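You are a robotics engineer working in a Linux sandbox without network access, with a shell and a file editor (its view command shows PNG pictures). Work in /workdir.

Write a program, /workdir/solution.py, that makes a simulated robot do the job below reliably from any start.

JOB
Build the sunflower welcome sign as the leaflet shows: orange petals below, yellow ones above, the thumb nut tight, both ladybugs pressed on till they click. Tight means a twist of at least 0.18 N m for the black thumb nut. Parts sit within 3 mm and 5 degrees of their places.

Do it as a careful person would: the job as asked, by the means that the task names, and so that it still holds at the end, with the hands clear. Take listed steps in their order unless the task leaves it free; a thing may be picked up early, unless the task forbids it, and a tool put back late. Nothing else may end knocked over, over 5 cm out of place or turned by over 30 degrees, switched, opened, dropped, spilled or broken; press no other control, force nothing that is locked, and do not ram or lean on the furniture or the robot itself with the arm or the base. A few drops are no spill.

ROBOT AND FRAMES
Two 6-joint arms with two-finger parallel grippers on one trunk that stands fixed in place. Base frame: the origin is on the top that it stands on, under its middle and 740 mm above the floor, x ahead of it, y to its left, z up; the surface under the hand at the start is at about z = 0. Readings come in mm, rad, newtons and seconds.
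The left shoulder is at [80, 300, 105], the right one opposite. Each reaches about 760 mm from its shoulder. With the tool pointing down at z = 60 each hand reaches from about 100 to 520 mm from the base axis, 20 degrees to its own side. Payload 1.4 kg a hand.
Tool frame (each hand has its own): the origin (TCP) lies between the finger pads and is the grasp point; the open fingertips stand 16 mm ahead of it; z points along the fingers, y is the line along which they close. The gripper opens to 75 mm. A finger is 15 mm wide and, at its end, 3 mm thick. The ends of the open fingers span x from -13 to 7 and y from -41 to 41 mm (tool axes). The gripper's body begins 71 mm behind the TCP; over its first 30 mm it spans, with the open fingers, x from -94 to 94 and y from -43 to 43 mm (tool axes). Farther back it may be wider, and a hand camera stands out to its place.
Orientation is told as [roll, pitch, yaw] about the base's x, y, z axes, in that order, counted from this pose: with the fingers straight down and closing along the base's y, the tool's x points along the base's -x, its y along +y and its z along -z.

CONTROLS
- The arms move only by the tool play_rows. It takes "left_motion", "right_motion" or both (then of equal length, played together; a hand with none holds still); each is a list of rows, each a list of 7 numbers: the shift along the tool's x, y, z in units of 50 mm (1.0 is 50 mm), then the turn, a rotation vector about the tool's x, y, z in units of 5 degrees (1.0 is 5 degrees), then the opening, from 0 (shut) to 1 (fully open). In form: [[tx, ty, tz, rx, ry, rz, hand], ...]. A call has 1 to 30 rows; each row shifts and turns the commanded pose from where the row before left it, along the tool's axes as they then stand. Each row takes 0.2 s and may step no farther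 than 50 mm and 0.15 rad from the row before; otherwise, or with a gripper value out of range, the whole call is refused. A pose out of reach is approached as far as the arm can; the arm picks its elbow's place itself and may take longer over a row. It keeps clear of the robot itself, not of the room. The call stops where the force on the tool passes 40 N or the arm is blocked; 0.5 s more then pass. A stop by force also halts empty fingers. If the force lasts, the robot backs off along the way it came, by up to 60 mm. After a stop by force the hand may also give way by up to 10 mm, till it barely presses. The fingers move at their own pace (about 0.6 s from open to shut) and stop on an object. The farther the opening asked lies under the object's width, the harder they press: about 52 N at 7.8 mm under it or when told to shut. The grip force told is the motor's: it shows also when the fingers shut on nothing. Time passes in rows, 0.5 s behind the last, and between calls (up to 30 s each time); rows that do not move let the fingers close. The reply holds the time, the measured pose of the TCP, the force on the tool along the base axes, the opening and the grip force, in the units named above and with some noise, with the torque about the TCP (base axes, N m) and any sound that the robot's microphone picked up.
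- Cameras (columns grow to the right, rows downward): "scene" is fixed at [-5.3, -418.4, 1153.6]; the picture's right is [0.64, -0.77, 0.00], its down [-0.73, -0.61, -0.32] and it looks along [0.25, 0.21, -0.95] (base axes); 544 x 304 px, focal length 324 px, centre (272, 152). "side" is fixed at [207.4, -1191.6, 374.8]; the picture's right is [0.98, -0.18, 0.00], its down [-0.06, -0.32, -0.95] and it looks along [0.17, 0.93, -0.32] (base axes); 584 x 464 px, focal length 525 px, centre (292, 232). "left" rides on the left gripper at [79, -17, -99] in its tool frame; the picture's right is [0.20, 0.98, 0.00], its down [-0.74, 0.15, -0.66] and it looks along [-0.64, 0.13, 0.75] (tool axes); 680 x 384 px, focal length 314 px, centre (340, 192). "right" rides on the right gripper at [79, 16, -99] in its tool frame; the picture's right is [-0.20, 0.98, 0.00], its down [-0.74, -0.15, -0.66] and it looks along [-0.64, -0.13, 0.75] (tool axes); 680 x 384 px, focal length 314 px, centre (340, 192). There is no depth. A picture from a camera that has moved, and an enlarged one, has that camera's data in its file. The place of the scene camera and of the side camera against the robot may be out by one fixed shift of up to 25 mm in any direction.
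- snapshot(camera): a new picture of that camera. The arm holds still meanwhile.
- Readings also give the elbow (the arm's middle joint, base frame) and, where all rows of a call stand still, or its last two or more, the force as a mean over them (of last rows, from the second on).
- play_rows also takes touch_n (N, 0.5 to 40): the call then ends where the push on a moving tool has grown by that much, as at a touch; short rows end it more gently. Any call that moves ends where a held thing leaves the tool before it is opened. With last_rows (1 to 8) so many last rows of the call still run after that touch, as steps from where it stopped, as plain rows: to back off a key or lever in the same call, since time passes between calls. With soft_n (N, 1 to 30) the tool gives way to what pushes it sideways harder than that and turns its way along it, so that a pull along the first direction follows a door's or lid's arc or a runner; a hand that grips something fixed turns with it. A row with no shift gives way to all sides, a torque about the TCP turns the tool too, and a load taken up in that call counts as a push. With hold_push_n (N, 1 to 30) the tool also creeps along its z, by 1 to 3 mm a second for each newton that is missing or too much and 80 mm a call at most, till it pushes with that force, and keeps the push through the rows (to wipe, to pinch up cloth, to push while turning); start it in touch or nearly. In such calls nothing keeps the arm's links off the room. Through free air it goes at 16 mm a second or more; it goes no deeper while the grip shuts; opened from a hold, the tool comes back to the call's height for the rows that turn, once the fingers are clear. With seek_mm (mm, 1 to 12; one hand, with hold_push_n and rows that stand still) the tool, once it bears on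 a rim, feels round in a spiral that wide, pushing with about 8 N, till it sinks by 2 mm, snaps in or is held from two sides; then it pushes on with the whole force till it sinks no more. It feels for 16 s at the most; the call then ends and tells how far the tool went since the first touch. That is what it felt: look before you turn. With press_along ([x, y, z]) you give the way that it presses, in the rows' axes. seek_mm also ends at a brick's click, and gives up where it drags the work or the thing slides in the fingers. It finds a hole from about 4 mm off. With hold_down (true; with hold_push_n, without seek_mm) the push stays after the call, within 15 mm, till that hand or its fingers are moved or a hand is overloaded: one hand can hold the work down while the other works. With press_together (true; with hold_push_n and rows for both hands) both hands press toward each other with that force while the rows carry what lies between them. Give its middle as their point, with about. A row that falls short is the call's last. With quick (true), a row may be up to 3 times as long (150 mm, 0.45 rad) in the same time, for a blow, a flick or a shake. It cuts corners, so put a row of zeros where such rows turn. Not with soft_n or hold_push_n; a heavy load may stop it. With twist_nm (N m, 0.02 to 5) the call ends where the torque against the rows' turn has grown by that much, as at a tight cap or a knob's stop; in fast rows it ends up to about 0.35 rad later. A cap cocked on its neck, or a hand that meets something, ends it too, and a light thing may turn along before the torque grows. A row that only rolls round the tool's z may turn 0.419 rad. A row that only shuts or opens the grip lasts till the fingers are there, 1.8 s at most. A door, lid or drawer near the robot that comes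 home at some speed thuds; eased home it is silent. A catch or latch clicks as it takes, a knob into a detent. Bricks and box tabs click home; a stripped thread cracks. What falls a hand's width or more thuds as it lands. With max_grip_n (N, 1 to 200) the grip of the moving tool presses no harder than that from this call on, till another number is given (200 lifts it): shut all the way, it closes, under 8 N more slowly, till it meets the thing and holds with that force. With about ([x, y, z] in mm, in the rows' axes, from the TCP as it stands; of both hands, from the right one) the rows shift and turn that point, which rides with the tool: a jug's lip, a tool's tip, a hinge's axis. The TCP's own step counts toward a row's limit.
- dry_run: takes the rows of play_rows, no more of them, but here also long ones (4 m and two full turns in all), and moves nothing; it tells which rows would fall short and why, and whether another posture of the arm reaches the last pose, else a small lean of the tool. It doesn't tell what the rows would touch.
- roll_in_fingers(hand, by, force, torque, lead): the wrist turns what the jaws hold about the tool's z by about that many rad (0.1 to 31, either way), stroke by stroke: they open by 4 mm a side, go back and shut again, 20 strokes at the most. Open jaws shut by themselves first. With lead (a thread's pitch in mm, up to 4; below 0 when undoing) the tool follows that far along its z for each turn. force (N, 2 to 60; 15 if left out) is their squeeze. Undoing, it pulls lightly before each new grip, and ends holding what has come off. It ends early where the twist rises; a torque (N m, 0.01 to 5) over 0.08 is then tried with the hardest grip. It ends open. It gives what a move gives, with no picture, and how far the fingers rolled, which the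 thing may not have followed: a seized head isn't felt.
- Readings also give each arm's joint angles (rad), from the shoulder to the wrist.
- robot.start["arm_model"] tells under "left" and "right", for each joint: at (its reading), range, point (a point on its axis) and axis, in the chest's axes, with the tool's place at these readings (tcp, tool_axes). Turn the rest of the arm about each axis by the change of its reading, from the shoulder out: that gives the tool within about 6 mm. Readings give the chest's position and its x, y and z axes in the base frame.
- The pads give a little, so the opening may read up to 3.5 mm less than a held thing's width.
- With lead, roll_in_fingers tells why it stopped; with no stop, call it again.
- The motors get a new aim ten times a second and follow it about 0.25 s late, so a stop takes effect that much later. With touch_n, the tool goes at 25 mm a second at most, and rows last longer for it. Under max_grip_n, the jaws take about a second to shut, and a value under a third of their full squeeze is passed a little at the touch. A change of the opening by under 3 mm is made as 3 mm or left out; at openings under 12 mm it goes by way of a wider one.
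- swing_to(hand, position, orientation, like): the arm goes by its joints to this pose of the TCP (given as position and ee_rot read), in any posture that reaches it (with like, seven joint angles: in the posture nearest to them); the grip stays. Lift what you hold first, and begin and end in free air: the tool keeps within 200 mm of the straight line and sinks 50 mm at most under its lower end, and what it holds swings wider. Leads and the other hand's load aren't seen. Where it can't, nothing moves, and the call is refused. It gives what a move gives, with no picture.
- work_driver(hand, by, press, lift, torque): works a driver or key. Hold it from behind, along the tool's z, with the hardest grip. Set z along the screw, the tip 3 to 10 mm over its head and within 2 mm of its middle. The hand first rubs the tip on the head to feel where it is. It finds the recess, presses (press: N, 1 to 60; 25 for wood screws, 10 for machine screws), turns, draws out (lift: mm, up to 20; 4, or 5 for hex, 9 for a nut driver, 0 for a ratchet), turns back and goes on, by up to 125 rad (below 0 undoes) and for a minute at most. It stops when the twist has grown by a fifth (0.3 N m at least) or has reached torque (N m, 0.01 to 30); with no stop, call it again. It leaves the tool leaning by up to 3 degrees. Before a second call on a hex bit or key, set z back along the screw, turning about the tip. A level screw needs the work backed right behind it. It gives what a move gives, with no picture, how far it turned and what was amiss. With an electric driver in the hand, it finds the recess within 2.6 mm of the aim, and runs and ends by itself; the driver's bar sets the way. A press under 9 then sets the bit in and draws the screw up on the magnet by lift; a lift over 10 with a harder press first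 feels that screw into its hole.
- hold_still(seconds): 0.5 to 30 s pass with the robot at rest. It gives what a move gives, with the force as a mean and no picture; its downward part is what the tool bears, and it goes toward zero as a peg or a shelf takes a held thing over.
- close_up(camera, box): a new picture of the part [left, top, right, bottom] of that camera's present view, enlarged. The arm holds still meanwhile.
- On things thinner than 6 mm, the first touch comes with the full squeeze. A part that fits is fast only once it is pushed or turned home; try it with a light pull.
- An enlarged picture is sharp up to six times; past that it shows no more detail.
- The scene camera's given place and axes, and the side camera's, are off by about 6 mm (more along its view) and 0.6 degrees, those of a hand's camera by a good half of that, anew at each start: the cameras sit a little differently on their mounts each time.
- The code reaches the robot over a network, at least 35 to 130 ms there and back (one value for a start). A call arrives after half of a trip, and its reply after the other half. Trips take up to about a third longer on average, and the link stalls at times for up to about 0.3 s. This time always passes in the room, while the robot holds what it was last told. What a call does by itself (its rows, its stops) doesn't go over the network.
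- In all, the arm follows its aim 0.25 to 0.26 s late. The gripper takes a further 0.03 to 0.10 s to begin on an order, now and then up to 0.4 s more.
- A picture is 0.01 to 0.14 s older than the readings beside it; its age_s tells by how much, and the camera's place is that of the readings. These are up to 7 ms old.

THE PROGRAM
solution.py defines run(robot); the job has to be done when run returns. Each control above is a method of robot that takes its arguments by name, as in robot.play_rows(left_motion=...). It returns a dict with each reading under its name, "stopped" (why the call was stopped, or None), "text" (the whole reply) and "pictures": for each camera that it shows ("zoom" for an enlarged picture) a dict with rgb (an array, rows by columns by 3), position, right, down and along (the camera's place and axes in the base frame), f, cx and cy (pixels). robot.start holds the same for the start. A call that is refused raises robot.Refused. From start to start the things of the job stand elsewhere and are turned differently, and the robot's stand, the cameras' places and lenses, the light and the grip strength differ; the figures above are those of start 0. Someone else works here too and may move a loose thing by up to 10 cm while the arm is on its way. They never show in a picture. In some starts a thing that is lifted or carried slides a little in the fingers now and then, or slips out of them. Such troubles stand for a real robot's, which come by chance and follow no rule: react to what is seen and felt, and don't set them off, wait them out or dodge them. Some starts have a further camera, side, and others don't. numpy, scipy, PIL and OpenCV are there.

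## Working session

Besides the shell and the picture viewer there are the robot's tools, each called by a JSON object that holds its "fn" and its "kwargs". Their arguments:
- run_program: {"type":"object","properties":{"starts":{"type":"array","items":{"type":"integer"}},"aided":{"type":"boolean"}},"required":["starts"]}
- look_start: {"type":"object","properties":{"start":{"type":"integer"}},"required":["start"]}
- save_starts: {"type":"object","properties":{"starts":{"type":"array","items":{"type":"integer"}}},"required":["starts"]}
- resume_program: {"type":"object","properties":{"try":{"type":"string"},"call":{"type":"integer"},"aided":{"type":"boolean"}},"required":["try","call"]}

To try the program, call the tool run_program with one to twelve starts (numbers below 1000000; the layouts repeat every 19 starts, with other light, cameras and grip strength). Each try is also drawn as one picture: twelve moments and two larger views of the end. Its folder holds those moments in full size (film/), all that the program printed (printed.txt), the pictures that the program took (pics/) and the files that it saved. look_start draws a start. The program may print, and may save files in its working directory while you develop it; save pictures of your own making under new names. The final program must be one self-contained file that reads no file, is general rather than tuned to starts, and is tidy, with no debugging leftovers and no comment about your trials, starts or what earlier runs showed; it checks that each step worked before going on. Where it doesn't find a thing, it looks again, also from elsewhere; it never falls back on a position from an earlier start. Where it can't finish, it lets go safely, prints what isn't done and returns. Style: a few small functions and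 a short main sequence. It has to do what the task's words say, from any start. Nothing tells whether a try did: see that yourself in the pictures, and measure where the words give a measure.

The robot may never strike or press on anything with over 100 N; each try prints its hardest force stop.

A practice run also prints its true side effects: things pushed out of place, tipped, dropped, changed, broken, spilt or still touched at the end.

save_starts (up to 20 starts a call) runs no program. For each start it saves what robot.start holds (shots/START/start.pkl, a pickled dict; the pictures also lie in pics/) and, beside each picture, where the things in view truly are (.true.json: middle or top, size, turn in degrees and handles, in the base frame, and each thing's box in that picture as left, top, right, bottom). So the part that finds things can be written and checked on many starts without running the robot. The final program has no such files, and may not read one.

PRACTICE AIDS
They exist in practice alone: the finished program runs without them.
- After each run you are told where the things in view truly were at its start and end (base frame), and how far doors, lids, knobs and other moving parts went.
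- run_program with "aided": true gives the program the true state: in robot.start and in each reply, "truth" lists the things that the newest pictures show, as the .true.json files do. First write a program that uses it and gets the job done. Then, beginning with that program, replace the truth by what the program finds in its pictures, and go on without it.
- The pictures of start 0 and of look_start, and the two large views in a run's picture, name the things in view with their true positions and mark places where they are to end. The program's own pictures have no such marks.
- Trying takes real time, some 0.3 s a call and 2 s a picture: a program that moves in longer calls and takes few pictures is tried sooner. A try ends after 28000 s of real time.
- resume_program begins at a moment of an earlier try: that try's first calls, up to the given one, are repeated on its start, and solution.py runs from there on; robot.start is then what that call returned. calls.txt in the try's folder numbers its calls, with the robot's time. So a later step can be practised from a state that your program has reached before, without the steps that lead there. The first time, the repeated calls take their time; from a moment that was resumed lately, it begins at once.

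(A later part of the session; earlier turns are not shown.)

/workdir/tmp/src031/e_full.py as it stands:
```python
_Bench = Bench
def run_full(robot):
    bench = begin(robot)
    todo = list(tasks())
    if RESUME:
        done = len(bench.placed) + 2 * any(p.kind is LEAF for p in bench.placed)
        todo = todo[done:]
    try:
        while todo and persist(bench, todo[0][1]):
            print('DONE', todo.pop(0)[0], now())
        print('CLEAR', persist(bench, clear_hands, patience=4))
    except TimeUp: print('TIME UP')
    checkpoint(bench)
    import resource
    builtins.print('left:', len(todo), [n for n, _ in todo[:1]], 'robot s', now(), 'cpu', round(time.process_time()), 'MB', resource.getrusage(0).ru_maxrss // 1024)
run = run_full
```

```bash
cd /workdir; cat src/e_job.py; cat src/e_full.py; cat src/dbg.py
```

```text
# ---------------------------------------------------------------- choosing a way

# The leaflet's steps: the parts, what carries them, and their places on that.
STEPS = [(ORANGE, BOARD, FLOWER @ SIXTHS @ pose(69.85, 0, 16)),
         (STAR, BOARD, [POST @ pose(z=27)]),
         (YELLOW, STAR, SIXTHS @ pose(65.1, 0, 5.9)),
         (DISC, BOARD, [FLOWER @ pose(z=44)]),
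         (NUT, BOARD, [FLOWER @ pose(z=72.5)]),
         (LEAF, BOARD, [at @ pose(0.2, 0, 16) for at in TALL_PEGS]),
         (BUG, BOARD, [pose(*at[:2, 3], 27.5) for at in TALL_PEGS])]
Take = namedtuple('Take', 'cost arm part grip opening')     # with opening 0 it is a tug
TIP = DOWN @ pose(-1.5, 0, -15.6)   # the tool, its fingertips at the origin
SPARE = 11                          # how much wider than a part the fingers open
NUT_OPENING = 58                    # how wide they open to go back round the nut
CHEAP = 3.5                         # no detour over the table costs less
TUG = 90                            # how far a part out of reach is drawn nearer at a time,
HOVER = 22                          # and how high the fingertips stand before that


class Place(namedtuple('Place', 'carrier offset')):
    """A part's pose on something that carries it."""

    @property
    def T(self):
        return self.carrier.T @ self.offset


def open_places(bench, kind, carried_by, offsets):
    """The places of a step that are still empty, in all the turns that the part allows."""
    carrier = next(thing for thing in bench.sign() if thing.kind is carried_by)
    taken = [part.T for part in bench.seated(kind)]
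    turns = symmetries(kind)[::6 if len(kind.turns) == 1 else 1]
    return [Place(carrier, offset @ turn) for offset in offsets for turn in turns
            if all(apart(carrier.T @ offset, T)[0] > 20 for T in taken)]


def grasp(kind, heading, tilt, along=0, up=0, lean=0):
    """The tool's pose, in a part's frame, with its fingertips at the sides of the part."""
    _, x, z = kind.grip
    middle = pose(x + along, 0, z + up + 4.5 * np.abs(np.sin(tilt)), rz=heading)
    return middle @ pose(x=4 * np.sin(tilt), rx=lean) @ pose(ry=-tilt) @ TIP


def grasps(kind):
    """The grasps that hold a part squarely."""
    headings = [0, pi] if kind in BLADES else np.arange(12) * pi / 6
    return grasp(kind, *grid(headings, [-0.4, -0.28, -0.15, 0, 0.2, 0.4, 0.55, 0.68]))


def rough_grasps(kind, opening, dice):
    """Many grasps that are good enough to fetch a part from far or from an awkward place, and their flaws."""
    heading, tilt, along, up, lean = dice.uniform((-1, -0.45, -1, 0, -1), (1, 0.8, 1, 1, 1), (4000, 5)).T
    if kind in BLADES:
        askew, along = heading * (opening - kind.grip[0] - 6) / 30, along * 18
        heading = askew + pi * (np.arange(len(heading)) % 2)
    else:
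        askew, along, heading = 0, along * 2, heading * pi
    lean = lean * 5 / opening
    flaw = (3 + 8 * np.abs(tilt)) * np.abs(askew) + np.abs(along) / 10 + up + 6 * np.abs(lean)
    return grasp(kind, heading, tilt, along, 5 * up, lean), flaw


def rate(bench, arm, tools, opening, rise=None):
    """What it costs to bring the tool to each pose, along its axis or from so high above;
    inf where that cannot be done. After setbacks the costs are jumbled, so that other ways get tried."""
    cost = np.full(tools.shape[:-2], np.inf)
    fine = arm.radius(tools @ pose(z=-186)) < 610
    ends = [pose(z=4) @ tools[fine], tools[fine] @ BACK if rise is None else pose(z=rise) @ tools[fine]]
    q, ok = arm.solve(np.array(ends))
    ok &= q[..., 2] > arm.limits[0, 2] + (0.28 if rise else 0)
    refusals = np.abs(q[0, :, None] - np.reshape(arm.refused, (-1, 6)))[..., :5].max(2)
    fine[fine] = ok = ok.all(0) & (np.abs(q[0] - q[1]).max(1) < 0.8) & (refusals > 0.1).all(1)
    if fine.any():
        q, tools, shyness = q[:, ok], tools[fine], 8 * (0.35 - refusals[ok]).clip(0).sum(1)
        room = arm.room(np.linspace(*q, 3), opening, bench.things(), load=False).min(0)
        margin = np.minimum(q - arm.limits[0], arm.limits[1] - q).min((0, 2))
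        radius = arm.radius(tools @ pose(z=-100))
        cost[fine] = np.where(room < 2.5, np.inf, 8 * (1 + tools[:, 2, 2]) + 0.3 * (5.5 - room).clip(0)
                              + 5 * (0.3 - margin).clip(0) + 8 * (0.85 - q[0, :, 2]).clip(0)
                              + (200 - radius).clip(0) / 20 + radius / 1000 + shyness)
    return cost + bench.dice.uniform(0, np.clip(bench.setbacks - 1, 0, 1.5), cost.shape)


def seat_costs(bench, arm, kind, places, grips):
    """What it costs to seat a part in each of the places, held in each of the grips."""
    goals = np.array([place.T for place in places])
    return (4 if kind in SMALL else 2) * rate(bench, arm, goals[:, None] @ grips, kind.grip[0] + 6, kind.entry + 16)


def table_costs(bench, arm, kind, spots):
    """What it costs to take or leave a part at each of the spots, in each of its grasps."""
    return rate(bench, arm, spots[:, None] @ grasps(kind), kind.grip[0] + SPARE)


def free_of(things, kind, poses):
    """How far a part at each of the poses would stay from the things, up to 20 mm."""
    return clearance(carry(poses, footprint(kind) + [0, 0, 4]), things, 20).min(-1)


def free_spots(bench, kind):
    """Many free poses for a part on the table."""
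    x, y, turn = bench.dice.uniform((100, -700, -pi), (560, 400, pi), (4000, 3)).T
    poses = pose(x, y, rz=turn)
    poses = poses[bench.on_table(poses[:, :3, 3])]
    return poses[free_of(bench.things() + bench.shunned, kind, poses) > 14]


def some_of(spots):
    """Those of the spots that lie between the arms, and a few of the others."""
    central = np.argsort(np.abs(spots[:, 1, 3]))[:70]
    return spots[np.union1d(central, np.arange(len(spots))[:50])]


def onward(tables, rest):
    """What it costs to bring a part on from each spot, from its table costs and the arms' rest."""
    return 2 + np.min([(tables[arm] + rest[arm]).min(1) for arm in tables], 0)


def prospects(bench, kind, places, detours):
    """For each arm and each grasp, the rest of the cost of seating a part so held."""
    rest = {arm: seat_costs(bench, arm, kind, places, grasps(kind)).min(0) for arm in bench.arms}
    if detours:
        spots = some_of(free_spots(bench, kind))
        tables = {arm: table_costs(bench, arm, kind, spots) for arm in bench.arms}
        for _ in range(detours):
            further = onward(tables, rest)[:, None]
            rest = {arm: np.minimum(rest[arm], (tables[arm] + further).min(0, initial=np.inf)) for arm in rest}
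    return rest


def best_take(bench, parts, grips, opening, rest):
    takes = [(rate(bench, arm, part.T @ grips, opening) + rest[arm], arm, part) for arm in bench.arms for part in parts]
    costs, arm, part = min(takes, key=lambda take: take[0].min())
    return Take(costs.min(), arm, part, grips[costs.argmin()], opening)


def pull(tool, share=1):
    """The motion of a tug, or of a share of it: over the table, back along the fingers."""
    return pose(*np.multiply.outer(-tool[:2, 2], share) * TUG / norm(tool[:2, 2]))


def best_tug(bench, arm, part):
    """The best way to lay the shut fingers flat on a part, so as to draw it nearer to the arm."""
    low, high = (25 - 0.8 * part.kind.solids[0].radius, -0.7, 0.4, 1.3), (28, 0.7, 1.05, 1.85)
    out, heading, tilt, roll = bench.dice.uniform(low, high, (3000, 4)).T
    tips = pose(*part.T[:2, 3], rz=arm.bearing(part.T) + heading) @ pose(out, 0, HOVER, ry=-tilt)
    tools = tips @ pose(rz=roll * (-1) ** np.arange(len(roll))) @ TIP @ pose(x=5)
    costs = rate(bench, arm, tools, 0) + (28 - out) / 8
    others, takes = [thing for thing in bench.things() if thing is not part], []
    for k in np.argsort(costs)[:min(80, np.isfinite(costs).sum())]:
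        way = pull(tools[k], np.linspace(0, 1, 7))
        q, ok = arm.solve(pose(z=5 - HOVER) @ way @ tools[k])
        if ok.all() and arm.room(q, 0, others).min() > 0:
            cost = costs[k] + (10 - free_of(others, part.kind, way[1:] @ part.T).min()).clip(0)
            takes.append(Take(cost, arm, part, inv(part.T) @ tools[k], 0))
    return min(takes, key=lambda take: take.cost, default=Take(np.inf, arm, part, None, 0))


def choose_take(bench, kind, places):
    """The best way to pick up a part of the kind, a stray one first; None if there is none."""
    parts, width = bench.strays or [part for part in bench.loose if part.kind is kind], kind.grip[0]
    if not parts:
        return None
    for detours, enough in ((0, CHEAP), (2, np.inf)):
        take = best_take(bench, parts, grasps(kind), width + SPARE, prospects(bench, kind, places, detours))
        if take.cost < enough:
            return take
    takes = []
    for opening in (width + SPARE, min(width + 29, 74)):
        grips, flaw = rough_grasps(kind, opening, bench.dice)
        takes.append(best_take(bench, parts, grips, opening, dict.fromkeys(bench.arms, flaw + (opening - width) / 20)))
    dislike = 20 if bench.strays else -10 if bench.setbacks % 3 == 2 else 5.5
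    takes += [best_tug(bench, arm, part) for arm in bench.arms for part in parts]
    take = min(takes, key=lambda take: take.cost + dislike * (take.opening == 0))
    return take if take.cost < np.inf else None


def choose_place(bench, arm, places):
    """Where the held part is to go: one of the places, or a spot on the table from which it gets there."""
    kind, grip = arm.held.kind, inv(arm.grip)
    costs = seat_costs(bench, arm, kind, places, grip[None])[:, 0] if places else np.zeros(0)
    if arm.held.support < 0.55 or arm.held.tries >= 2:
        costs += np.inf
    if costs.min(initial=np.inf) < CHEAP - 1:
        return places[costs.argmin()]
    spots = free_spots(bench, kind)
    for drop in (0, 8, 16):
        fit_for = rate(bench, arm, pose(z=drop) @ spots @ grip, arm.width + SPARE) < np.inf
        if fit_for.any():
            spots = some_of(spots[fit_for])
            detour = rate(bench, arm, pose(z=drop) @ spots @ grip, arm.width + SPARE)
            detour += (200 - norm(spots[:, :2, 3], axis=1)).clip(0) / 15        # it is tight near the trunk
            if places:
                tables = {other: table_costs(bench, other, kind, spots) for other in bench.arms}
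                detour += np.minimum(onward(tables, prospects(bench, kind, places, 1)), 20 + arm.radius(spots) / 50)
            places = places + [Place(TABLE, pose(z=drop) @ spot) for spot in spots]
            costs = np.r_[costs, detour]
            break
    if costs.min(initial=np.inf) == np.inf:
        raise Setback(f'there is no place for the {kind.name}')
    return places[costs.argmin()]
_Bench = Bench
def run_full(robot):
    bench = begin(robot)
    todo = list(tasks())
    if RESUME:
        done = bool(bench.placed) + len(bench.placed) + 2 * any(p.kind is LEAF for p in bench.placed)
        todo = todo[done:]
    try:
        while todo and persist(bench, todo[0][1]):
            print('DONE', todo.pop(0)[0], now())
        bench.board_lost, bench.lost = False, None
        print('CLEAR', persist(bench, clear_hands, patience=4))
    except TimeUp: print('TIME UP')
    checkpoint(bench)
    import resource
    builtins.print('left:', len(todo), [n for n, _ in todo[:1]], 'robot s', now(), 'cpu', round(time.process_time()), 'MB', resource.getrusage(0).ru_maxrss // 1024)
run = run_full


# ---- development only
import time, pickle, builtins
np.set_printoptions(precision=2, suppress=True, linewidth=200)
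_n = [0]; _B = [None]; CAP = [3300]
_log = open('log.txt', 'w')
def print(*a):
    builtins.print(*a, file=_log, flush=True)
def now(): return max(a.reply['time'] for a in _B[0].arms) if _B[0] else 0
def draw(view, things, scene, name):
    im = view.rgb[..., ::-1].astype(np.uint8).copy()
    for t in things:
        o = outline(view, t, scene + view.blockers)
        for p in o[1]: cv2.circle(im, tuple(int(x) for x in p + .5), 0, (255, 255, 0) if t.support > .55 else (255, 0, 255), -1)
    cv2.imwrite(name, im[::-1, ::-1])
def tw(T): return (twist(T) * [1, 1, 1, 57.3, 57.3, 57.3]).round(1)
def xyt(T): return np.r_[T[:3, 3], 57.3 * np.arccos(np.clip(T[2, 2], -1, 1)), 57.3 * np.arctan2(T[1, 0], T[0, 0])].round()
_fit = fit
def fit(views, things, known, slacks, reaches, shared=0):
    r = _fit(views, things, known, slacks, reaches, shared)
    if tuple(reaches[-2:]) == (2, 2) or tuple(reaches[-2:]) == (3, 2):
        _n[0] += 1
        draw(views[0], things, things + known, f'f{_n[0]:03d}.jpg')
        print(f'   fit{_n[0]}', *[(s.used * [1, 1, 1, 57.3, 57.3, 57.3]).round(1) for s in slacks[:2]], ' '.join(f'{t.kind.name[:2]}{t.support:.2f}/{t.edges:.0f}' for t in things if t.edges))
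    return r
def wrap(owner, name, before=None, after=None):
    get, put = (owner.__getitem__, owner.__setitem__) if isinstance(owner, dict) else (partial(getattr, owner), partial(setattr, owner))
    f = get(name)
    def g(*a, **k):
        if before: before(*a, **k)
        r = f(*a, **k)
        if after: after(r, *a, **k)
        return r
    put(name, g)
G = globals()
wrap(G, 'pick', lambda b, t: print(f'{t.part.kind.name} {t.arm.side} cost {t.cost:.1f}', xyt(t.part.T), 'r', int(t.arm.radius(t.part.T)), 'grip', xyt(t.grip @ inv(TIP)), 'open', t.opening, 't', now()),
     lambda r, b, t: print('    width', t.arm.width, 'grip', xyt(inv(t.arm.grip) @ inv(TIP))))
wrap(G, 'seat', lambda b, a, p: print('  seat', xyt(p.T), 'grip', xyt(inv(a.grip) @ inv(TIP)), round(a.held.support, 2), 't', now()))
wrap(G, 'put_down', lambda b, a, T: print('  ferry', xyt(T), 'grip', xyt(inv(a.grip) @ inv(TIP)), round(a.held.support, 2), 't', now()))
wrap(G, 'line_up', None, lambda r, b, a, p: print('    lined', tw(inv(p.T) @ a.held.T), round(a.held.support, 2), (a.sag * 1000).round()))
wrap(G, 'lower', None, lambda r, a, T: print('    down', r, tw(inv(T) @ a.held.T), a.reply[a.side + '_force']))
wrap(G, 'sink', None, lambda r, a, T: print('      sink', tw(inv(T) @ a.held.T), a.reply[a.side + '_force'], now()))
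wrap(G, 'tug', lambda b, t: print(f'TUG {t.part.kind.name} {t.arm.side} cost {t.cost:.1f}', xyt(t.part.T), 't', now()))
wrap(Arm, 'drive', None, lambda r, a, p, **k: print('    stroke', r, len(p), k, 'J6', p[0, 5].round(2), a.q[5].round(2), 'T', a.reply[a.side + '_ft_torque'], 'nut', tw(inv(_B[0].board.T @ FLOWER) @ _B[0].seated(NUT)[0].T)[:3], round(_B[0].seated(NUT)[0].support, 2), xyt(_B[0].board.T), now()))
wrap(G, 'admit', lambda b, P: [print('    sits', round(min(misfit(p, q) for q in P), 1), tw(inv(min(P, key=partial(misfit, p)).T) @ p.T), round(p.support, 2), int(p.edges)) for p in b.strays])
wrap(Arm, 'press', None, lambda r, a, f, **k: print('    PRESS', f, a.held.clicked, now()))
wrap(Bench, 'search', lambda b, k: print('  SEARCH', k.name, now()))
wrap(Bench, 'take_bearings', None, lambda r, b: print('  BEARINGS', [sum(t.kind is k for t in b.loose) for k in PARTS], xyt(b.board.T), [(a.bias[12:] * 1000).round() for a in b.arms], now()))
def _stray(r, views, part, known, dice):
    _n[0] += 1
    print(f'  HUNT{_n[0]}', part.kind.name, xyt(part.T), '->', xyt(r.T), round(r.support, 2), int(r.edges), now())
    for k, v in enumerate(views): draw(v, [r], [r] + known, f'f{_n[0]:03d}_{k}.jpg')
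    _P(open(f'hunt{_n[0]}.pkl', 'wb')).dump(([(v.rgb.astype(np.uint8), v.T, v.f, v.middle, v.blockers) for v in views], part, known))
wrap(G, 'find_stray', None, _stray)
wrap(Arm, 'settle', None, lambda r, a, T, within=np.inf, fade=0: within < 99 and apart(T, a.tool(a.q))[0] > within and print('    UNSETTLED', (a.tool(a.q) - T)[:3, 3]))

class TimeUp(Exception): pass
class Counted:
    def __init__(self, robot, n=0): self._r, self._n = robot, n
    def __getattr__(self, name):
        value = getattr(self._r, name)
        if name in ('start', 'Refused'): return value
        def call(**kw):
            self._n += 1
            r = value(**kw)
            if name == 'dry_run' and 'short' in r['text'] and not QUIET: print('    DRY', r['text'][:200])
            return r
        return call
QUIET = False
class _P(pickle.Pickler):
    def persistent_id(self, o):
        if isinstance(o, Counted): return 'ROBOT'
        if isinstance(o, type) and globals().get(o.__name__) is o: return o.__name__
        if isinstance(o, Kind) or o is TABLE:
            for k, v in globals().items():
                if v is o: return k
def checkpoint(bench):
    for arm in bench.arms:
        arm.reply = {k: v for k, v in arm.reply.items() if k != 'pictures'}
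    sights = [arm.sight for arm in bench.arms]
    for v in sights: v.rgb = v.linear = v.unlike = None
    _P(open(f'ck{bench.robot._n}.pkl', 'wb')).dump((bench, bench.robot._scene))
    print('== checkpoint', bench.robot._n)
def _before_recover(bench):
    checkpoint(bench)
    if now() > CAP[0]: raise TimeUp()
wrap(G, 'recover', _before_recover)
def unpickle(path, counted=None):
    class U(pickle.Unpickler):
        def persistent_load(self, pid): return counted if pid == 'ROBOT' else globals()[pid]
    return U(open(path, 'rb')).load()
def restore(robot, path):
    counted = Counted(robot, int(path.split('ck')[-1][:-4]))
    bench, counted._scene = unpickle(path, counted)
    robot.start.setdefault('pictures', {})['scene'] = counted._scene
    _B[0] = bench
    return bench
def begin(robot):
    if RESUME: return restore(robot, RESUME)
    counted = Counted(robot); counted._scene = robot.start['pictures']['scene']
    _B[0] = Bench(counted)
    return _B[0]

def snap(robot, arm, tag):
    ims = []
    for cam in ('scene', 'side', arm.side):
        try: ims.append(robot.snapshot(camera=cam)['pictures'][cam]['rgb'][..., ::-1])
        except Exception: pass
    h = max(i.shape[0] for i in ims)
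    cv2.imwrite(f's{tag}.jpg', np.hstack([np.pad(i, ((0, h - len(i)), (0, 0), (0, 0))) for i in ims]))
def _after_read(r, self, reply):
    text = reply.get('text', '')
    if 'heard' in text: print('    HEARD', text.partition('heard')[2][:40].split('\n')[0], reply['time'])
    if (reply.get('stopped') and 'sank' not in reply['stopped']) or 'out of reach' in text:
        print('    STOP', reply['time'], reply['stopped'], 'tool', xyt(self.tool(self.q) @ inv(TIP)), 'q', self.q.round(2), 'F', reply[self.side + '_force'], text[text.find('out of reach'):][:200].replace('\n', ' | '))
        if 'force' in str(reply['stopped']) or 'blocked' in str(reply['stopped']): snap(self.robot, self, int(reply['time']))
wrap(Arm, 'read', None, _after_read)
def do_step(bench, step):
    for count in range(1 + sum(p.kind is step[0] for p in bench.placed), len(step[2]) + 1):
        if not persist(bench, partial(add_part, step=step, count=count)):
            print('GAVE UP', step[0].name)
            return False
    return True
RESUME = None
```

```bash
cd /workdir; cat src/c_arm.py; cat src/d_bench.py
```

```text
# ---------------------------------------------------------------- the arms

DOWN = pose(ry=pi)                                          # the tool, fingers down
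ROW = np.array([50] * 3 + [pi / 36] * 3)                    # the units of a row
FRICTION = np.array([10, 22, -20, 17, 17, -16]) / 1000      # how far each joint may stick
STIFFNESS = np.array([80, 80, 80, 10, 10, 10]) * 1000       # of each joint, in N mm per rad
FADE = np.linspace(1.4, 0.6, 8)                             # a shake that dies away
BACK = pose(z=-45)                                          # from a grasp to where the hand looks at it


class Arm:
    """One arm. Postures are joint readings; calibration turns them into true poses."""

    def __init__(self, robot, side):
        self.robot, self.side = robot, side
        model = {key: np.array(value) for key, value in robot.start['arm_model'][side].items()}
        chest = frame(robot.start['chest position'], robot.start['chest axes'])
        self.moving = np.ptp(model['range'], axis=1) > 0.1
        self.rest, self.limits = model['at'][self.moving], model['range'][self.moving].T
        self.pivots = carry(chest, model['point'][self.moving])
        axes = model['axis'][self.moving] @ chest[:3, :3].T
        self.axes = axes / norm(axes, axis=1)[:, None]
        upper, fore = np.diff(self.pivots[1:4], axis=0)
        self.limits[0, 2] = self.rest[2] - np.arccos(upper @ fore / norm(upper) / norm(fore)) + 0.28   # never straight
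        self.screws = np.zeros((6, 4, 4))
        self.screws[:, :3, :3] = np.cross(np.eye(3), self.axes[:, None])
        self.screws[:, :3, 3] = np.cross(self.pivots, self.axes)
        self.home = chest @ frame(model['tcp'], model['tool_axes'])
        self.base = pose(*self.pivots[0, :2])
        self.neighbour = Thing(PARKED_ARM, pose(*self.pivots[0, :2] * [1, -1]))
        self.bias = np.zeros(14)        # what the joints' readings lack, the tool's shift and turn, the base's lean
        self.error = pose()             # what else the last picture showed amiss
        self.sag = np.zeros(6)          # the readings less the command, at rest
        self.refused = []               # postures in which it would meet the robot
        self.opening, self.held, self.grip = 75, None, None     # grip: the held part in the tool's frame
        self.calibrated = False
        self.read(robot.start)
        picture = robot.start['pictures'][side]
        self.mount = inv(self.flange(self.q)) @ nominal_camera(picture)
        self.cast = table_colour(picture['rgb'])
        self.sight = View(picture, self.mount, self.cast)       # the camera in the tool's frame
        self.lookouts = self.high_postures()
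        self.fresh = np.ones(len(self.lookouts))
        self.anchor()

    def links(self, q):
        turns = (q - self.rest)[..., None, None]
        joints = np.eye(4) + np.sin(turns) * self.screws + (1 - np.cos(turns)) * (self.screws @ self.screws)
        for k in range(1, 6):
            joints[..., k, :, :] = joints[..., k - 1, :, :] @ joints[..., k, :, :]
        return joints

    def flange(self, q):
        """The tool's pose as the robot reads it."""
        return self.links(q)[..., 5, :, :] @ self.home

    def stance(self, bias):
        """How the whole arm truly stands against its readings."""
        return self.error @ self.base @ pose(0, 0, 0, *bias[..., 12:].T) @ inv(self.base)

    def tool(self, q, change=0):
        """The tool's true pose."""
        bias = self.bias + change
        return self.stance(bias) @ self.flange(q + bias[..., :6]) @ pose(*bias[..., 6:12].T)

    def radius(self, T):
        """How far a pose lies from the arm's upright axis."""
        return norm(T[..., :2, 3] - self.base[:2, 3], axis=-1)

    def bearing(self, T):
        return np.arctan2(T[..., 1, 3] - self.base[1, 3], T[..., 0, 3] - self.base[0, 3])

    def joints_for(self, T, seed):
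        """The joint angles that bring the flange nearest to T, and whether they get it there."""
        q = seed + np.zeros(T.shape[:-2] + (6,))
        for _ in range(20):
            links = self.links(q)
            now, turned = links[..., 5, :, :] @ self.home, links[..., :3, :3]
            axes = (turned @ self.axes[..., None])[..., 0]
            levers = now[..., None, :3, 3] - (turned @ self.pivots[..., None])[..., 0] - links[..., :3, 3]
            J = np.concatenate([np.cross(axes, levers), 200 * axes], -1)
            swing = np.cross(now[..., :3, :3], T[..., :3, :3], axis=-2).sum(-1)
            miss = np.concatenate([(T - now)[..., :3, 3], 100 * swing], -1)
            if (np.abs(miss) < 0.01).all():
                break
            step = np.linalg.solve(J @ J.swapaxes(-1, -2) + 50 * np.eye(6), J @ miss[..., None])[..., 0]
            step /= np.maximum(1, 2 * np.abs(step).max(-1, keepdims=True))
            q = np.clip(q + step, self.limits[0] - 0.1, self.limits[1] + 0.1)
        return q, (norm(miss, axis=-1) < 0.5) & (np.abs((T - now)[..., :3, :3]).max((-1, -2)) < 0.1)

    def solve(self, T, seed=None, margin=0.07):
        """The posture that puts the tool at T, and whether there is one."""
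        if seed is None:
            seed = self.rest + self.bearing(T)[..., None] * np.eye(6)[0] * self.axes[0, 2]
        q, ok = self.joints_for(inv(self.stance(self.bias)) @ T @ inv(pose(*self.bias[6:12])), seed + self.bias[:6])
        q = q - self.bias[:6]
        return q, ok & ((q > self.limits[0] + margin) & (q < self.limits[1] - margin)).all(-1)

    def high_postures(self):
        """Many postures from which the camera overlooks some of the table."""
        low, high = (-2.2, 210, 70, -0.5, -0.25, -1.8), (2.2, 520, 170, 0.3, 0.25, 1.8)
        bearing, radius, z, pitch, lean, roll = np.random.default_rng(0).uniform(low, high, (3000, 6)).T
        tools = self.base @ pose(rz=bearing) @ pose(radius, 0, z, lean, pitch) @ pose(rz=roll) @ DOWN
        q, ok = self.solve(tools, margin=0.12)
        return q[ok & ((self.tool(q) @ self.mount)[:, 2, 3] > 170)]

    def parked(self, bearing):
        """The posture in which the arm is drawn in and swung out to its own side by the bearing."""
        return self.solve(self.base @ pose(rz=np.sign(self.base[1, 3]) * bearing) @ pose(270, 0, 135) @ DOWN)[0]

    def sees(self, q, points):
        """Whether the camera would have each point in near and open sight from each posture."""
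        local = carry(inv(self.tool(q)), points)
        pixels = self.sight.project(local)
        clear = (pixels[..., 1] < 150) | (np.abs(pixels[..., 0] - 340) > 265)
        between = (np.abs(local[..., 1] - self.mount[1, 3]) < 0.16 * (local[..., 2] + 99)) & (pixels[..., 1] < 300)
        return self.sight.shows(pixels) & (clear | between) & (norm(local, axis=-1) < 400)

    def read(self, reply):
        turn = Rotation.from_euler('xyz', reply[self.side + '_ee_rot']).as_rotvec()
        seed = np.array(reply[self.side + '_joint angles'])[self.moving]
        self.width, self.reply = reply[self.side + '_width'], reply
        self.follow(pose(*reply[self.side + '_position'], *turn) @ DOWN, seed)
        if self.held and self.held.kind is BUG:
            self.held.clicked |= any(sound in reply['text'].partition('heard:')[2] for sound in ('snap', 'click'))

    def follow(self, flange, seed):
        self.q = self.joints_for(flange, seed)[0]
        if self.held:
            self.held.T = self.tool(self.q) @ self.grip

    def anchor(self):
        """Commands the posture that the arm is in, so that later rows start from a known pose."""
        self.command = np.clip(self.q, self.limits[0] + 0.02, self.limits[1] - 0.02)
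        T = self.flange(self.command)
        turn = Rotation.from_matrix((T @ DOWN)[:3, :3]).as_euler('xyz')
        with suppress(self.robot.Refused):
            self.read(self.robot.swing_to(hand=self.side, position=T[:3, 3].tolist(), orientation=turn.tolist(),
                                          like=self.reply[self.side + '_joint angles']))

    def rows(self, path):
        poses = self.flange(np.vstack([self.command, path]))
        steps = twist(inv(poses[:-1]) @ poses[1:]) / ROW
        return {self.side + '_motion': [[*row, self.opening / 75] for row in steps.tolist()]}

    def allowed(self, path):
        """Whether the robot would follow the path without meeting itself."""
        sparse = path[np.unique(np.linspace(0, len(path) - 1, 12).round().astype(int))]
        return 'short' not in self.robot.dry_run(**self.rows(sparse))['text']

    def play(self, path, **limits):
        """Follows the postures; tells whether a rising torque ended that early."""
        for first in range(0, len(path), 30):
            self.read(self.robot.play_rows(**self.rows(path[first:first + 30]), **limits))
            self.command, reason = path[first:first + 30][-1], self.reply['stopped']
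            if 'out of reach' in self.reply['text']:
                self.refused.append(self.command)
                reason = reason or 'the arm fell short'
            if reason:
                self.anchor()
                if 'torque' in reason:
                    return True
                raise Setback(reason)
        return False

    def line(self, stops, fineness=1):
        """Postures from stop to stop, so many to a row, with a pause at each stop."""
        path = []
        for start, end in zip(stops, stops[1:]):
            probes = self.flange(np.linspace(start, end, 11))
            shift, turn = apart(probes[:-1], probes[1:])
            rows = int(10 * fineness * max(shift.max() / 35, turn.max() / 0.12)) + 1
            path += [*np.linspace(start, end, rows + 1)[1:], end] if shift.any() else []
        return np.array(path or stops[-1:])

    def straight(self, T, stride):
        """Postures along the straight way of the tool to T, a stride apart."""
        start = self.tool(self.command + self.sag)
        shift, turn = apart(start, T)
        steps = np.linspace(0, twist(inv(start) @ T), int(max(shift / stride, turn / 0.03)) + 2)[1:]
        path, ok = self.solve(start @ pose(*steps.T), self.q, margin=0.03)
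        if not ok.all():
            raise Setback('the way is out of reach')
        return path

    def shake_along(self, path, fade):
        """Follows the postures with a shake that keeps the joints from sticking, and lets that die away."""
        strength = np.r_[np.full(len(path) - 1, 1.1), fade]
        path = np.vstack([path[:-1], path[[-1] * len(fade)]])
        load = max(1, self.radius(self.tool(path[-1])) / 370)
        shake = FRICTION * [1, load, load, 1, 1, 1] * (strength * (-1) ** np.arange(len(path))[::-1])[:, None]
        self.play(np.vstack([np.repeat(path + shake, 2, 0), path[-1:]]) - self.sag)

    def glide(self, T, stride=6, fade=FADE):
        """Moves the tool straight to T."""
        self.shake_along(self.straight(T, stride), fade)

    def settle(self, T, within=np.inf, fade=FADE):
        """Glides to T in free air, again if it ends too far off, and notes how far the joints sag there."""
        for _ in range(3):
            self.glide(T, fade=fade)
            self.sag = np.clip(0.4 * self.sag + 0.6 * (self.q - self.command), -0.025, 0.025)
            if apart(T, self.tool(self.q))[0] < within:
                return

    def lift(self, height=25):
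        """Draws the tool straight up or, where it does not reach there, back along its axis."""
        tool = self.tool(self.q)
        for T in (pose(z=height) @ tool, pose(z=height / 2) @ tool @ pose(z=-height), tool @ BACK):
            if self.solve(T, self.q, margin=0.04)[1]:
                return self.glide(T, 12, FADE[-2:])

    def press(self, force):
        """Bends the joints so that the held part bears straight down with the force, and eases off again."""
        heights = (self.tool(self.q + 1e-4 * np.eye(7, 6, -1)) @ self.grip)[:, 2, 3]
        bend = force * (heights[0] - heights[1:]) / 1e-4 / STIFFNESS
        self.play(self.command + np.outer(np.interp(range(18), [0, 8, 14, 17], [0, 1, 1, 0]), bend))

    def drive(self, path, **limits):
        """Follows the postures without a shake, each joint commanded ahead by its friction."""
        ahead = 0.9 * np.abs(FRICTION) * np.clip(np.gradient(path, axis=0) / 0.002, -1, 1)
        return self.play((path + ahead - self.sag)[1:], **limits)

    def set_opening(self, opening, **limits):
        if min(opening, 75) != self.opening:
            self.opening = min(opening, 75)
            self.play(np.array([self.command] * 3), **limits)

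    def view(self):
        picture = self.robot.snapshot(camera=self.side)['pictures'][self.side]
        self.error = pose()
        self.follow(nominal_camera(picture) @ inv(self.mount), self.q)
        return View(picture, self.tool(self.q) @ self.sight.T, self.cast)

    def gripper(self):
        return Thing(Kind('gripper', 'black', fingers(self.width) + gripper_body(self.width)), self.tool(self.q))

    def body(self):
        """The whole arm, generously, as something that blocks the sight."""
        joints = carry(self.links(self.q + self.bias[:6]), self.pivots[:, None])
        cube = np.column_stack(grid(*[(-48, 48)] * 3))
        centres, radii = self.spheres(self.q, self.width)
        hand = centres[:, None] + cube * (radii[:, None, None] + 15) / 55
        pieces = [joints[1:3] + cube, joints[2:4] + cube, np.vstack([joints[3:] + cube, hand])]
        return Thing(Kind('arm', None, [Solid(None, piece.reshape(-1, 3)) for piece in pieces], None), pose())

    def find_fingers(self):
        """Measures where the camera sits against the open fingers; tells whether they were seen well."""
        view, gripper = self.view(), self.gripper()
        fit([view], [gripper], [], [Slack(gripper.T, (4, 4, 4, 0.004, 0.004, 0.004), [gripper])], (18, 9, 4, 2, 2))
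        if gripper.support > 0.7:
            self.sight.T = inv(gripper.T) @ view.T
        return gripper.support > 0.7

    def spheres(self, q, opening, load=True):
        """Centres and radii of spheres that cover the hand, its camera, the wrist and the load."""
        z, across, face, side = grid([15.6, 12, 8, 3, -3, -11, -22, -35], np.linspace(0, 1, 5), (0, 1), (1, -1))
        far, thick = (np.interp(z, [-35, -10.7, 15.6], row) for row in ([-51, -28, -4], [18, 7.4, 2.8]))
        tips = np.c_[7 + (far - 7) * across, side * (opening / 2 + face * thick * (1 - 0.7 * across)), z, 0 * z]
        x, y = grid([-88, -60, -30, 0], np.array([-1, -0.5, 0, 0.5, 1]) * (opening / 2 + 22))
        body = np.c_[x, y, np.where(np.abs(y) > opening / 2, -54, -76), np.full(len(x), 18)]
        balls = np.vstack([tips, body, (88, self.mount[1, 3], -112, 27), (40, 8, -116, 18), (-44, 0, -120, 40)])
        if load and self.held:
            underside = carry(self.grip, footprint(self.held.kind))
            balls = np.vstack([balls, np.c_[underside, np.zeros(len(underside))]])
        wrist = carry(self.links(q + self.bias[:6])[..., 4, :, :] @ self.home, np.array([[-112, 0, -163]]))
< truncated lines 267-281 >
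... them,
RESTING = (0.4, 0.4, 0.03, 2e-4, 2e-4, 0.002)       # the board since the last picture,
CALIBRATED = (1, 1, 1, 0.003, 0.003, 0.003)         # a hand against its calibration,
BIAS = np.array([0.025] * 6 + [1] * 3 + [0.005] * 3 + [0.015] * 2)     # an arm that is not calibrated yet
SPOTS = CELLS[5::10, 5::10].reshape(-1, 3)
BOARD_TOP = np.column_stack(grid(np.linspace(-170, 170, 18), np.linspace(-108, 108, 12), [16.5]))
TABLE = Thing(None, pose())


def in_fingers(part):
    """The spread of a held part's pose. How far off a small one is hardly shows."""
    return np.array((3, 3, 0.2, 0.01, 0.01, 0) if part.kind in SMALL else (3, 1, 1.5, 0.02, 0.05, 0.05))


class Bench:
    """The two arms and what is known of the things around them."""

    def __init__(self, robot):
        self.robot = robot
        self.arms = [Arm(robot, 'right'), Arm(robot, 'left')]
        self.fixed = [Thing(TRUNK, pose())]
        self.board, self.board_lost = None, True
        self.placed, self.loose = [], []            # the parts on their pegs, and those flat on the table
        self.strays, self.lost = [], None           # a part that is neither, and one that has to be sought
        self.glimpses = []                          # colours on the table that no flat part explains
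        self.shunned = []                           # where something unknown was felt on the table
        self.extent = np.array([arm.base[:2, 3] for arm in self.arms]) * [1, 0.75]
        self.unseen = np.ones(len(SPOTS))           # how much each spot is worth a look
        self.doubt = np.diag(np.r_[BIAS, BIAS, 0, 0, 0] ** 2)   # of both biases and the board's x, y and turn
        self.scene_error, self.dice, self.setbacks = pose(), np.random.default_rng(0), 0

    def sign(self):
        return [self.board] + self.placed if self.board else []

    def seated(self, kind):
        return [part for part in self.placed if part.kind is kind]

    def things(self):
        return self.fixed + self.sign() + self.loose + self.strays

    def on_table(self, points):
        """Whether the points lie among the arms' bases and all that has been seen on the table."""
        sides = ConvexHull(self.extent).equations
        return (points[:, :2] @ sides[:, :2].T + sides[:, 2] < 0).all(1)

    def route(self, arm, goal):
        """A free path to the posture, no higher than it has to be, and with the arm drawn in only
        where it has to be; None if there is none."""
        ends, tall = np.array([arm.command, goal]), self.things() + [Thing(CLUTTER, pose())]
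        least, tools, paths = min(arm.room(ends, arm.width, self.things()).min(), 15), arm.tool(ends), []
        for folds, rise in zip(*grid((0, 2), (0, 20, 40, 65, 95, 130))):
            above, ok = arm.solve(pose(z=rise) @ tools, ends)
            above = np.where(ok[:, None], above, ends - np.outer(rise / arm.radius(tools), np.eye(6)[1]))
            folded = np.where([0, 1, 1, 1, 0, 0], arm.parked(0), above)
            across = [above[0], *folded[:folds], above[1]] if rise else [ends[0], *folded[:folds], goal]
            if len(arm.line(across)) <= 2 or arm.room(arm.line(across, 4), arm.width, tall).min() > 18:
                path = arm.line([ends[0], *across, goal])
                paths.append((arm.room(path, arm.width, self.things()).min(), path))
                if paths[-1][0] > least - 3:
                    break
        room, path = max(paths, key=lambda choice: choice[0], default=(-np.inf, None))
        return path if room > min(least - 3, 3) else None

    def go(self, arm, goal, then=None):
        """Moves the arm to a posture, unless that or the one to follow cannot be reached."""
        for other in self.arms:
            if other is not arm:
                self.park(other)
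        arm.anchor()
        path = self.route(arm, goal - arm.sag)
        if path is None or not arm.allowed(path if then is None else np.vstack([path, then])):
            return False
        arm.play(path)
        return True

    def park(self, arm, bearing=1.1):
        """Swings the arm out to its own side."""
        if np.abs(arm.command - arm.parked(bearing)).max() > 0.1:
            path = self.route(arm, arm.parked(bearing))
            if path is None:
                raise Setback(f'the {arm.side} arm has no free way')
            arm.play(path)

    def overlook(self, arms, points, worth=1):
        """Moves one of the arms to a fresh place from which it sees many of the points; gives that arm."""
        choices = []
        for arm in arms:
            gain = np.concatenate([(arm.sees(q, points) * worth).sum(1) for q in np.array_split(arm.lookouts, 20)])
            gain = gain * arm.fresh * (1 - 0.1 * np.abs(arm.lookouts - arm.q).max(1))
            choices += [(gain[k], arm, k) for k in np.argsort(-gain)[:60]]
        for _, arm, k in sorted(choices, key=lambda choice: -choice[0]):
            q, arm.fresh[k] = arm.lookouts[k], 0.2
            if arm.room(q, arm.width, self.things()) > 25 and self.go(arm, q):
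                arm.fresh = np.minimum(arm.fresh, 0.2 + norm((arm.lookouts - q) * [0.4, 1, 1, 1, 2, 0.6], axis=1))
                return arm
        raise Setback('there is no place to look from')

    def look(self, arm):
        """Takes a picture, corrects the poses of the hand and of all things that it shows, and gives it."""
        view, gripper = arm.view(), arm.gripper()
        view.blockers = [gripper] + self.fixed + [other.body() for other in self.arms if other is not arm]
        held = [arm.held] if arm.held else []
        known, effect = self.sign() + self.strays + held, self.effect(arm)
        before, shared = [thing.T for thing in known], effect @ self.doubt @ effect.T
        slacks = [Slack(gripper.T, CALIBRATED, [view, gripper] + held), slack_of(self.board, RESTING, self.placed)]
        slacks += [slack_of(thing, spread, thing.riders) for things, spread in (
            (self.placed, SEATED), (self.seated(NUT), SCREWED), (self.strays, DOUBTFUL)) for thing in things]
        slacks += [slack_of(part, in_fingers(part)) for part in held]
        fit([view], known, [], slacks, (45, 30, 20, 12, 6) if shared.max() > 40 else (12, 6), shared)
        shown = view.open_cells(known)
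        found = find_parts(view, shown, known, self.loose)
        slacks += [slack_of(thing, FLAT) for thing in found]
        left = fit([view], known + found, [], slacks, (8, 4, 2, 2), shared)
        if self.board.edges < 100 or self.board.support > 0.5:
            self.learn(effect, shared + block_diag(*[slack.covariance for slack in slacks[:2]]),
                       np.r_[slacks[0].used, slacks[1].used], left[:12, :12])
        else:
            for thing, T in zip(self.sign(), before):
                thing.T = T
        arm.error = gripper.T @ inv(arm.tool(arm.q))
        if held:
            arm.grip = inv(gripper.T) @ arm.held.T
        self.remember(view, found, shown)
        if self.board.support < 0.4 and (colour_votes(view, 'blue', known, carry(self.board.T, BOARD_TOP)) < 0).sum() > 12:
            self.board_lost = True
            raise Setback('the board is not where it was')
        return view

    def effect(self, arm):
        """How the slacks of the hand and the board follow from the values that are in doubt."""
        effect, first = np.zeros((12, 31)), 14 * self.arms.index(arm)
        effect[:6, first:first + 14] = twist(inv(arm.tool(arm.q)) @ arm.tool(arm.q, 1e-4 * np.eye(14))).T / 1e-4
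        effect[[6, 7, 11], [28, 29, 30]] = 1
        return effect

    def learn(self, effect, expected, used, left):
        """Carries what a picture told about the two slacks over to the arms' calibration."""
        self.unsettle(RESTING[0], RESTING[5])
        gain = self.doubt @ effect.T @ inv(expected)
        self.doubt += np.diag(np.r_[BIAS, BIAS, 0, 0, 0] / 60) ** 2 - gain @ (expected - left) @ gain.T
        for arm, change in zip(self.arms, (gain @ used)[:28].reshape(2, 14)):
            arm.bias += change

    def unsettle(self, shift, turn):
        """Notes that the board may have moved by about so much."""
        self.doubt[28:, 28:] += np.diag([shift, shift, turn]) ** 2

    def remember(self, view, found, shown):
        """Adds the things found to the loose ones, and drops those that are plainly gone from the shown cells."""
        def gone(thing):
            top = carry(thing.T, footprint(thing.kind) + [0, 0, 6])
            return any(apart(thing.T, other.T)[0] < 22 for other in sure) or share_shown(thing, shown) > 0.8 and (
                colour_votes(view, thing.kind.colour, self.sign() + self.strays + sure, top) > 0).mean() < 0.3

        sure = [thing for thing in found if thing.support > 0.55]
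        self.glimpses += [thing for thing in found if thing not in sure]
        self.loose = sure + [thing for thing in self.loose if not gone(thing)]
        marks = [thing for thing in sure if thing.support > 0.8] + [self.board] + self.fixed
        self.extent = np.vstack([self.extent] + [thing.T[:2, 3] for thing in marks])
        self.unseen[cv2.erode(shown.view(np.uint8), np.ones((15, 15)))[5::10, 5::10].ravel() > 0] = 0

    def survey(self, bearing):
        """Maps the table with the scene camera, the arms swung out to that bearing."""
        for arm in self.arms:
            self.park(arm, bearing)
        picture = sharp_scene(self.robot)
        view = View(picture, self.scene_error @ nominal_camera(picture), table_colour(picture['rgb']))
        view.blockers = [arm.body() for arm in self.arms]
        if self.board_lost:
            self.find_board(view)
        aim = Slack(self.board.T, (20, 20, 20, 0.01, 0.01, 0.03), [view])
        fit([view], self.sign(), self.strays, [aim], (24, 12, 6, 3, 2))
        if self.board.support < 0.5:
            self.board_lost = True
            raise Setback('the board is not where it was')
        self.scene_error, leaflet = view.T @ inv(nominal_camera(picture)), find_leaflet(view)
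        if leaflet is not None:
            self.fixed[1:] = [Thing(LEAFLET, leaflet)]
        known = self.fixed + self.sign() + self.strays
        shown = view.open_cells(known)
        found = find_parts(view, shown, known, self.loose)
        fit([view], found, known, [slack_of(thing, FLAT) for thing in found] or [aim], (2, 2))
        self.remember(view, found, shown)

    def find_board(self, view):
        """Finds the board wherever it lies, either way round, and moves the sign there."""
        shown = view.open_cells([])
        for colour in {part.kind.colour for part in self.placed}:
            shown &= view.sample(view.mask(colour), view.project(CELLS)) == 0
        rough = find(view, BOARD, shown, least=0.2)
        if not rough:
            raise Setback('the board is not in sight')
        turns = rough[0].T @ pose(rz=[0, pi])
        if self.placed:
            turns = turns[[apart(turns, self.board.T)[1].argmin()]]
        board = best_fit([view], BOARD, turns, [], (20, 20, 15, 0.01, 0.01, 0.1), (30, 15, 8, 4, 2))
        self.board = self.board or board
        motion = laid_flat(board.T) @ inv(self.board.T)
        for thing in self.sign():
            thing.T = motion @ thing.T
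        self.doubt = block_diag(self.doubt[:28, :28], np.diag([18, 18, 0.03]) ** 2)

    def calibrate(self, arm, views):
        """Measures the board from several places, and with it the errors of the arm's readings."""
        marks = np.vstack([BOARD.solids[0].corners[::8]] + [solid.centre for solid in BOARD.solids[1:]])
        for _ in range(3 * views):
            self.overlook([arm], carry(self.board.T, marks))
            with suppress(Setback):
                self.look(arm)
            views -= self.board.support > 0.5
            if not views:
                return
        raise Setback(f'the {arm.side} camera does not get the board measured')

    def take_bearings(self):
        """Finds the board afresh; the first time, it also calibrates the arms and maps all the table."""
        fresh = [arm for arm in self.arms if not arm.calibrated]
        for arm in fresh:
            for bearing in (1.1, 0.6, 1.5):
                if not arm.find_fingers():
                    self.park(arm, bearing)
                else:
                    break
        self.survey(1.1 + 0.4 * (self.setbacks % 3 == 2))
        for arm in fresh or self.arms[:1]:
            self.calibrate(arm, 1 if arm.calibrated else 4)
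            arm.calibrated = True
        self.board_lost = False
        if fresh:
            self.survey(0.1)

    def hunt(self, part, rounds=2):
        """Looks from several places for a part that lies anyhow, about where it was last known to be."""
        self.strays, views, guess = [], [], part
        for spread in (60, 35)[:rounds]:
            marks = np.column_stack(grid([-spread, 0, spread], [-spread, 0, spread], [20])) + np.r_[guess.T[:2, 3], 0]
            views += [self.look(self.overlook(self.arms, marks)) for _ in range(3)]
            doubles = [thing for thing in self.loose if thing.kind is part.kind and apart(thing.T, part.T)[0] < 30]
            guess = find_stray(views, part, [thing for thing in self.things() if thing not in doubles], self.dice)
            if guess.support > 0.55 and guess.edges > 5 * part.kind.solids[0].radius:
                part.T, part.support = guess.T, guess.support
                if part.T[2, 3] > 4 or part.T[2, 2] < (0.7 if part.kind in SMALL else 0.995):
                    self.loose, self.strays = [thing for thing in self.loose if thing not in doubles], [part]
                elif not doubles:
                    part.T = laid_flat(part.T)
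                    self.loose.append(part)
                return
            if guess.support < 0.25:
                return

    def search(self, kind):
        """Looks for a part of the kind: with the scene camera, then with the hands' cameras,
        and last wherever it may lie on top of something."""
        def found():
            return any(thing.kind is kind for thing in self.loose + self.strays)

        self.loose, self.strays, self.glimpses = [thing for thing in self.loose if thing.kind is not kind], [], []
        for bearing in (0.1, 1.1, 1.9):
            if not found():
                self.survey(bearing)
        for _ in range(6):
            if not found():
                worth = (self.unseen + 0.02) * self.on_table(SPOTS)
                arm = self.overlook(self.arms, SPOTS, worth * (clearance(SPOTS + [0, 0, 4], self.things(), 20) > 5))
                self.unseen[arm.sees(arm.q, SPOTS)] *= 0.3
                self.look(arm)
        hints = sorted((thing for thing in self.glimpses if thing.kind is kind), key=lambda thing: -thing.support)
        for part in hints[:2] + [Thing(kind, self.board.T @ pose(x, 0, 100)) for x in (-80, 80)]:
            if not found():
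                self.hunt(part, rounds=1 + (self.setbacks > 0))
        if not found():
            raise Setback(f'no {kind.name} is in sight')
```

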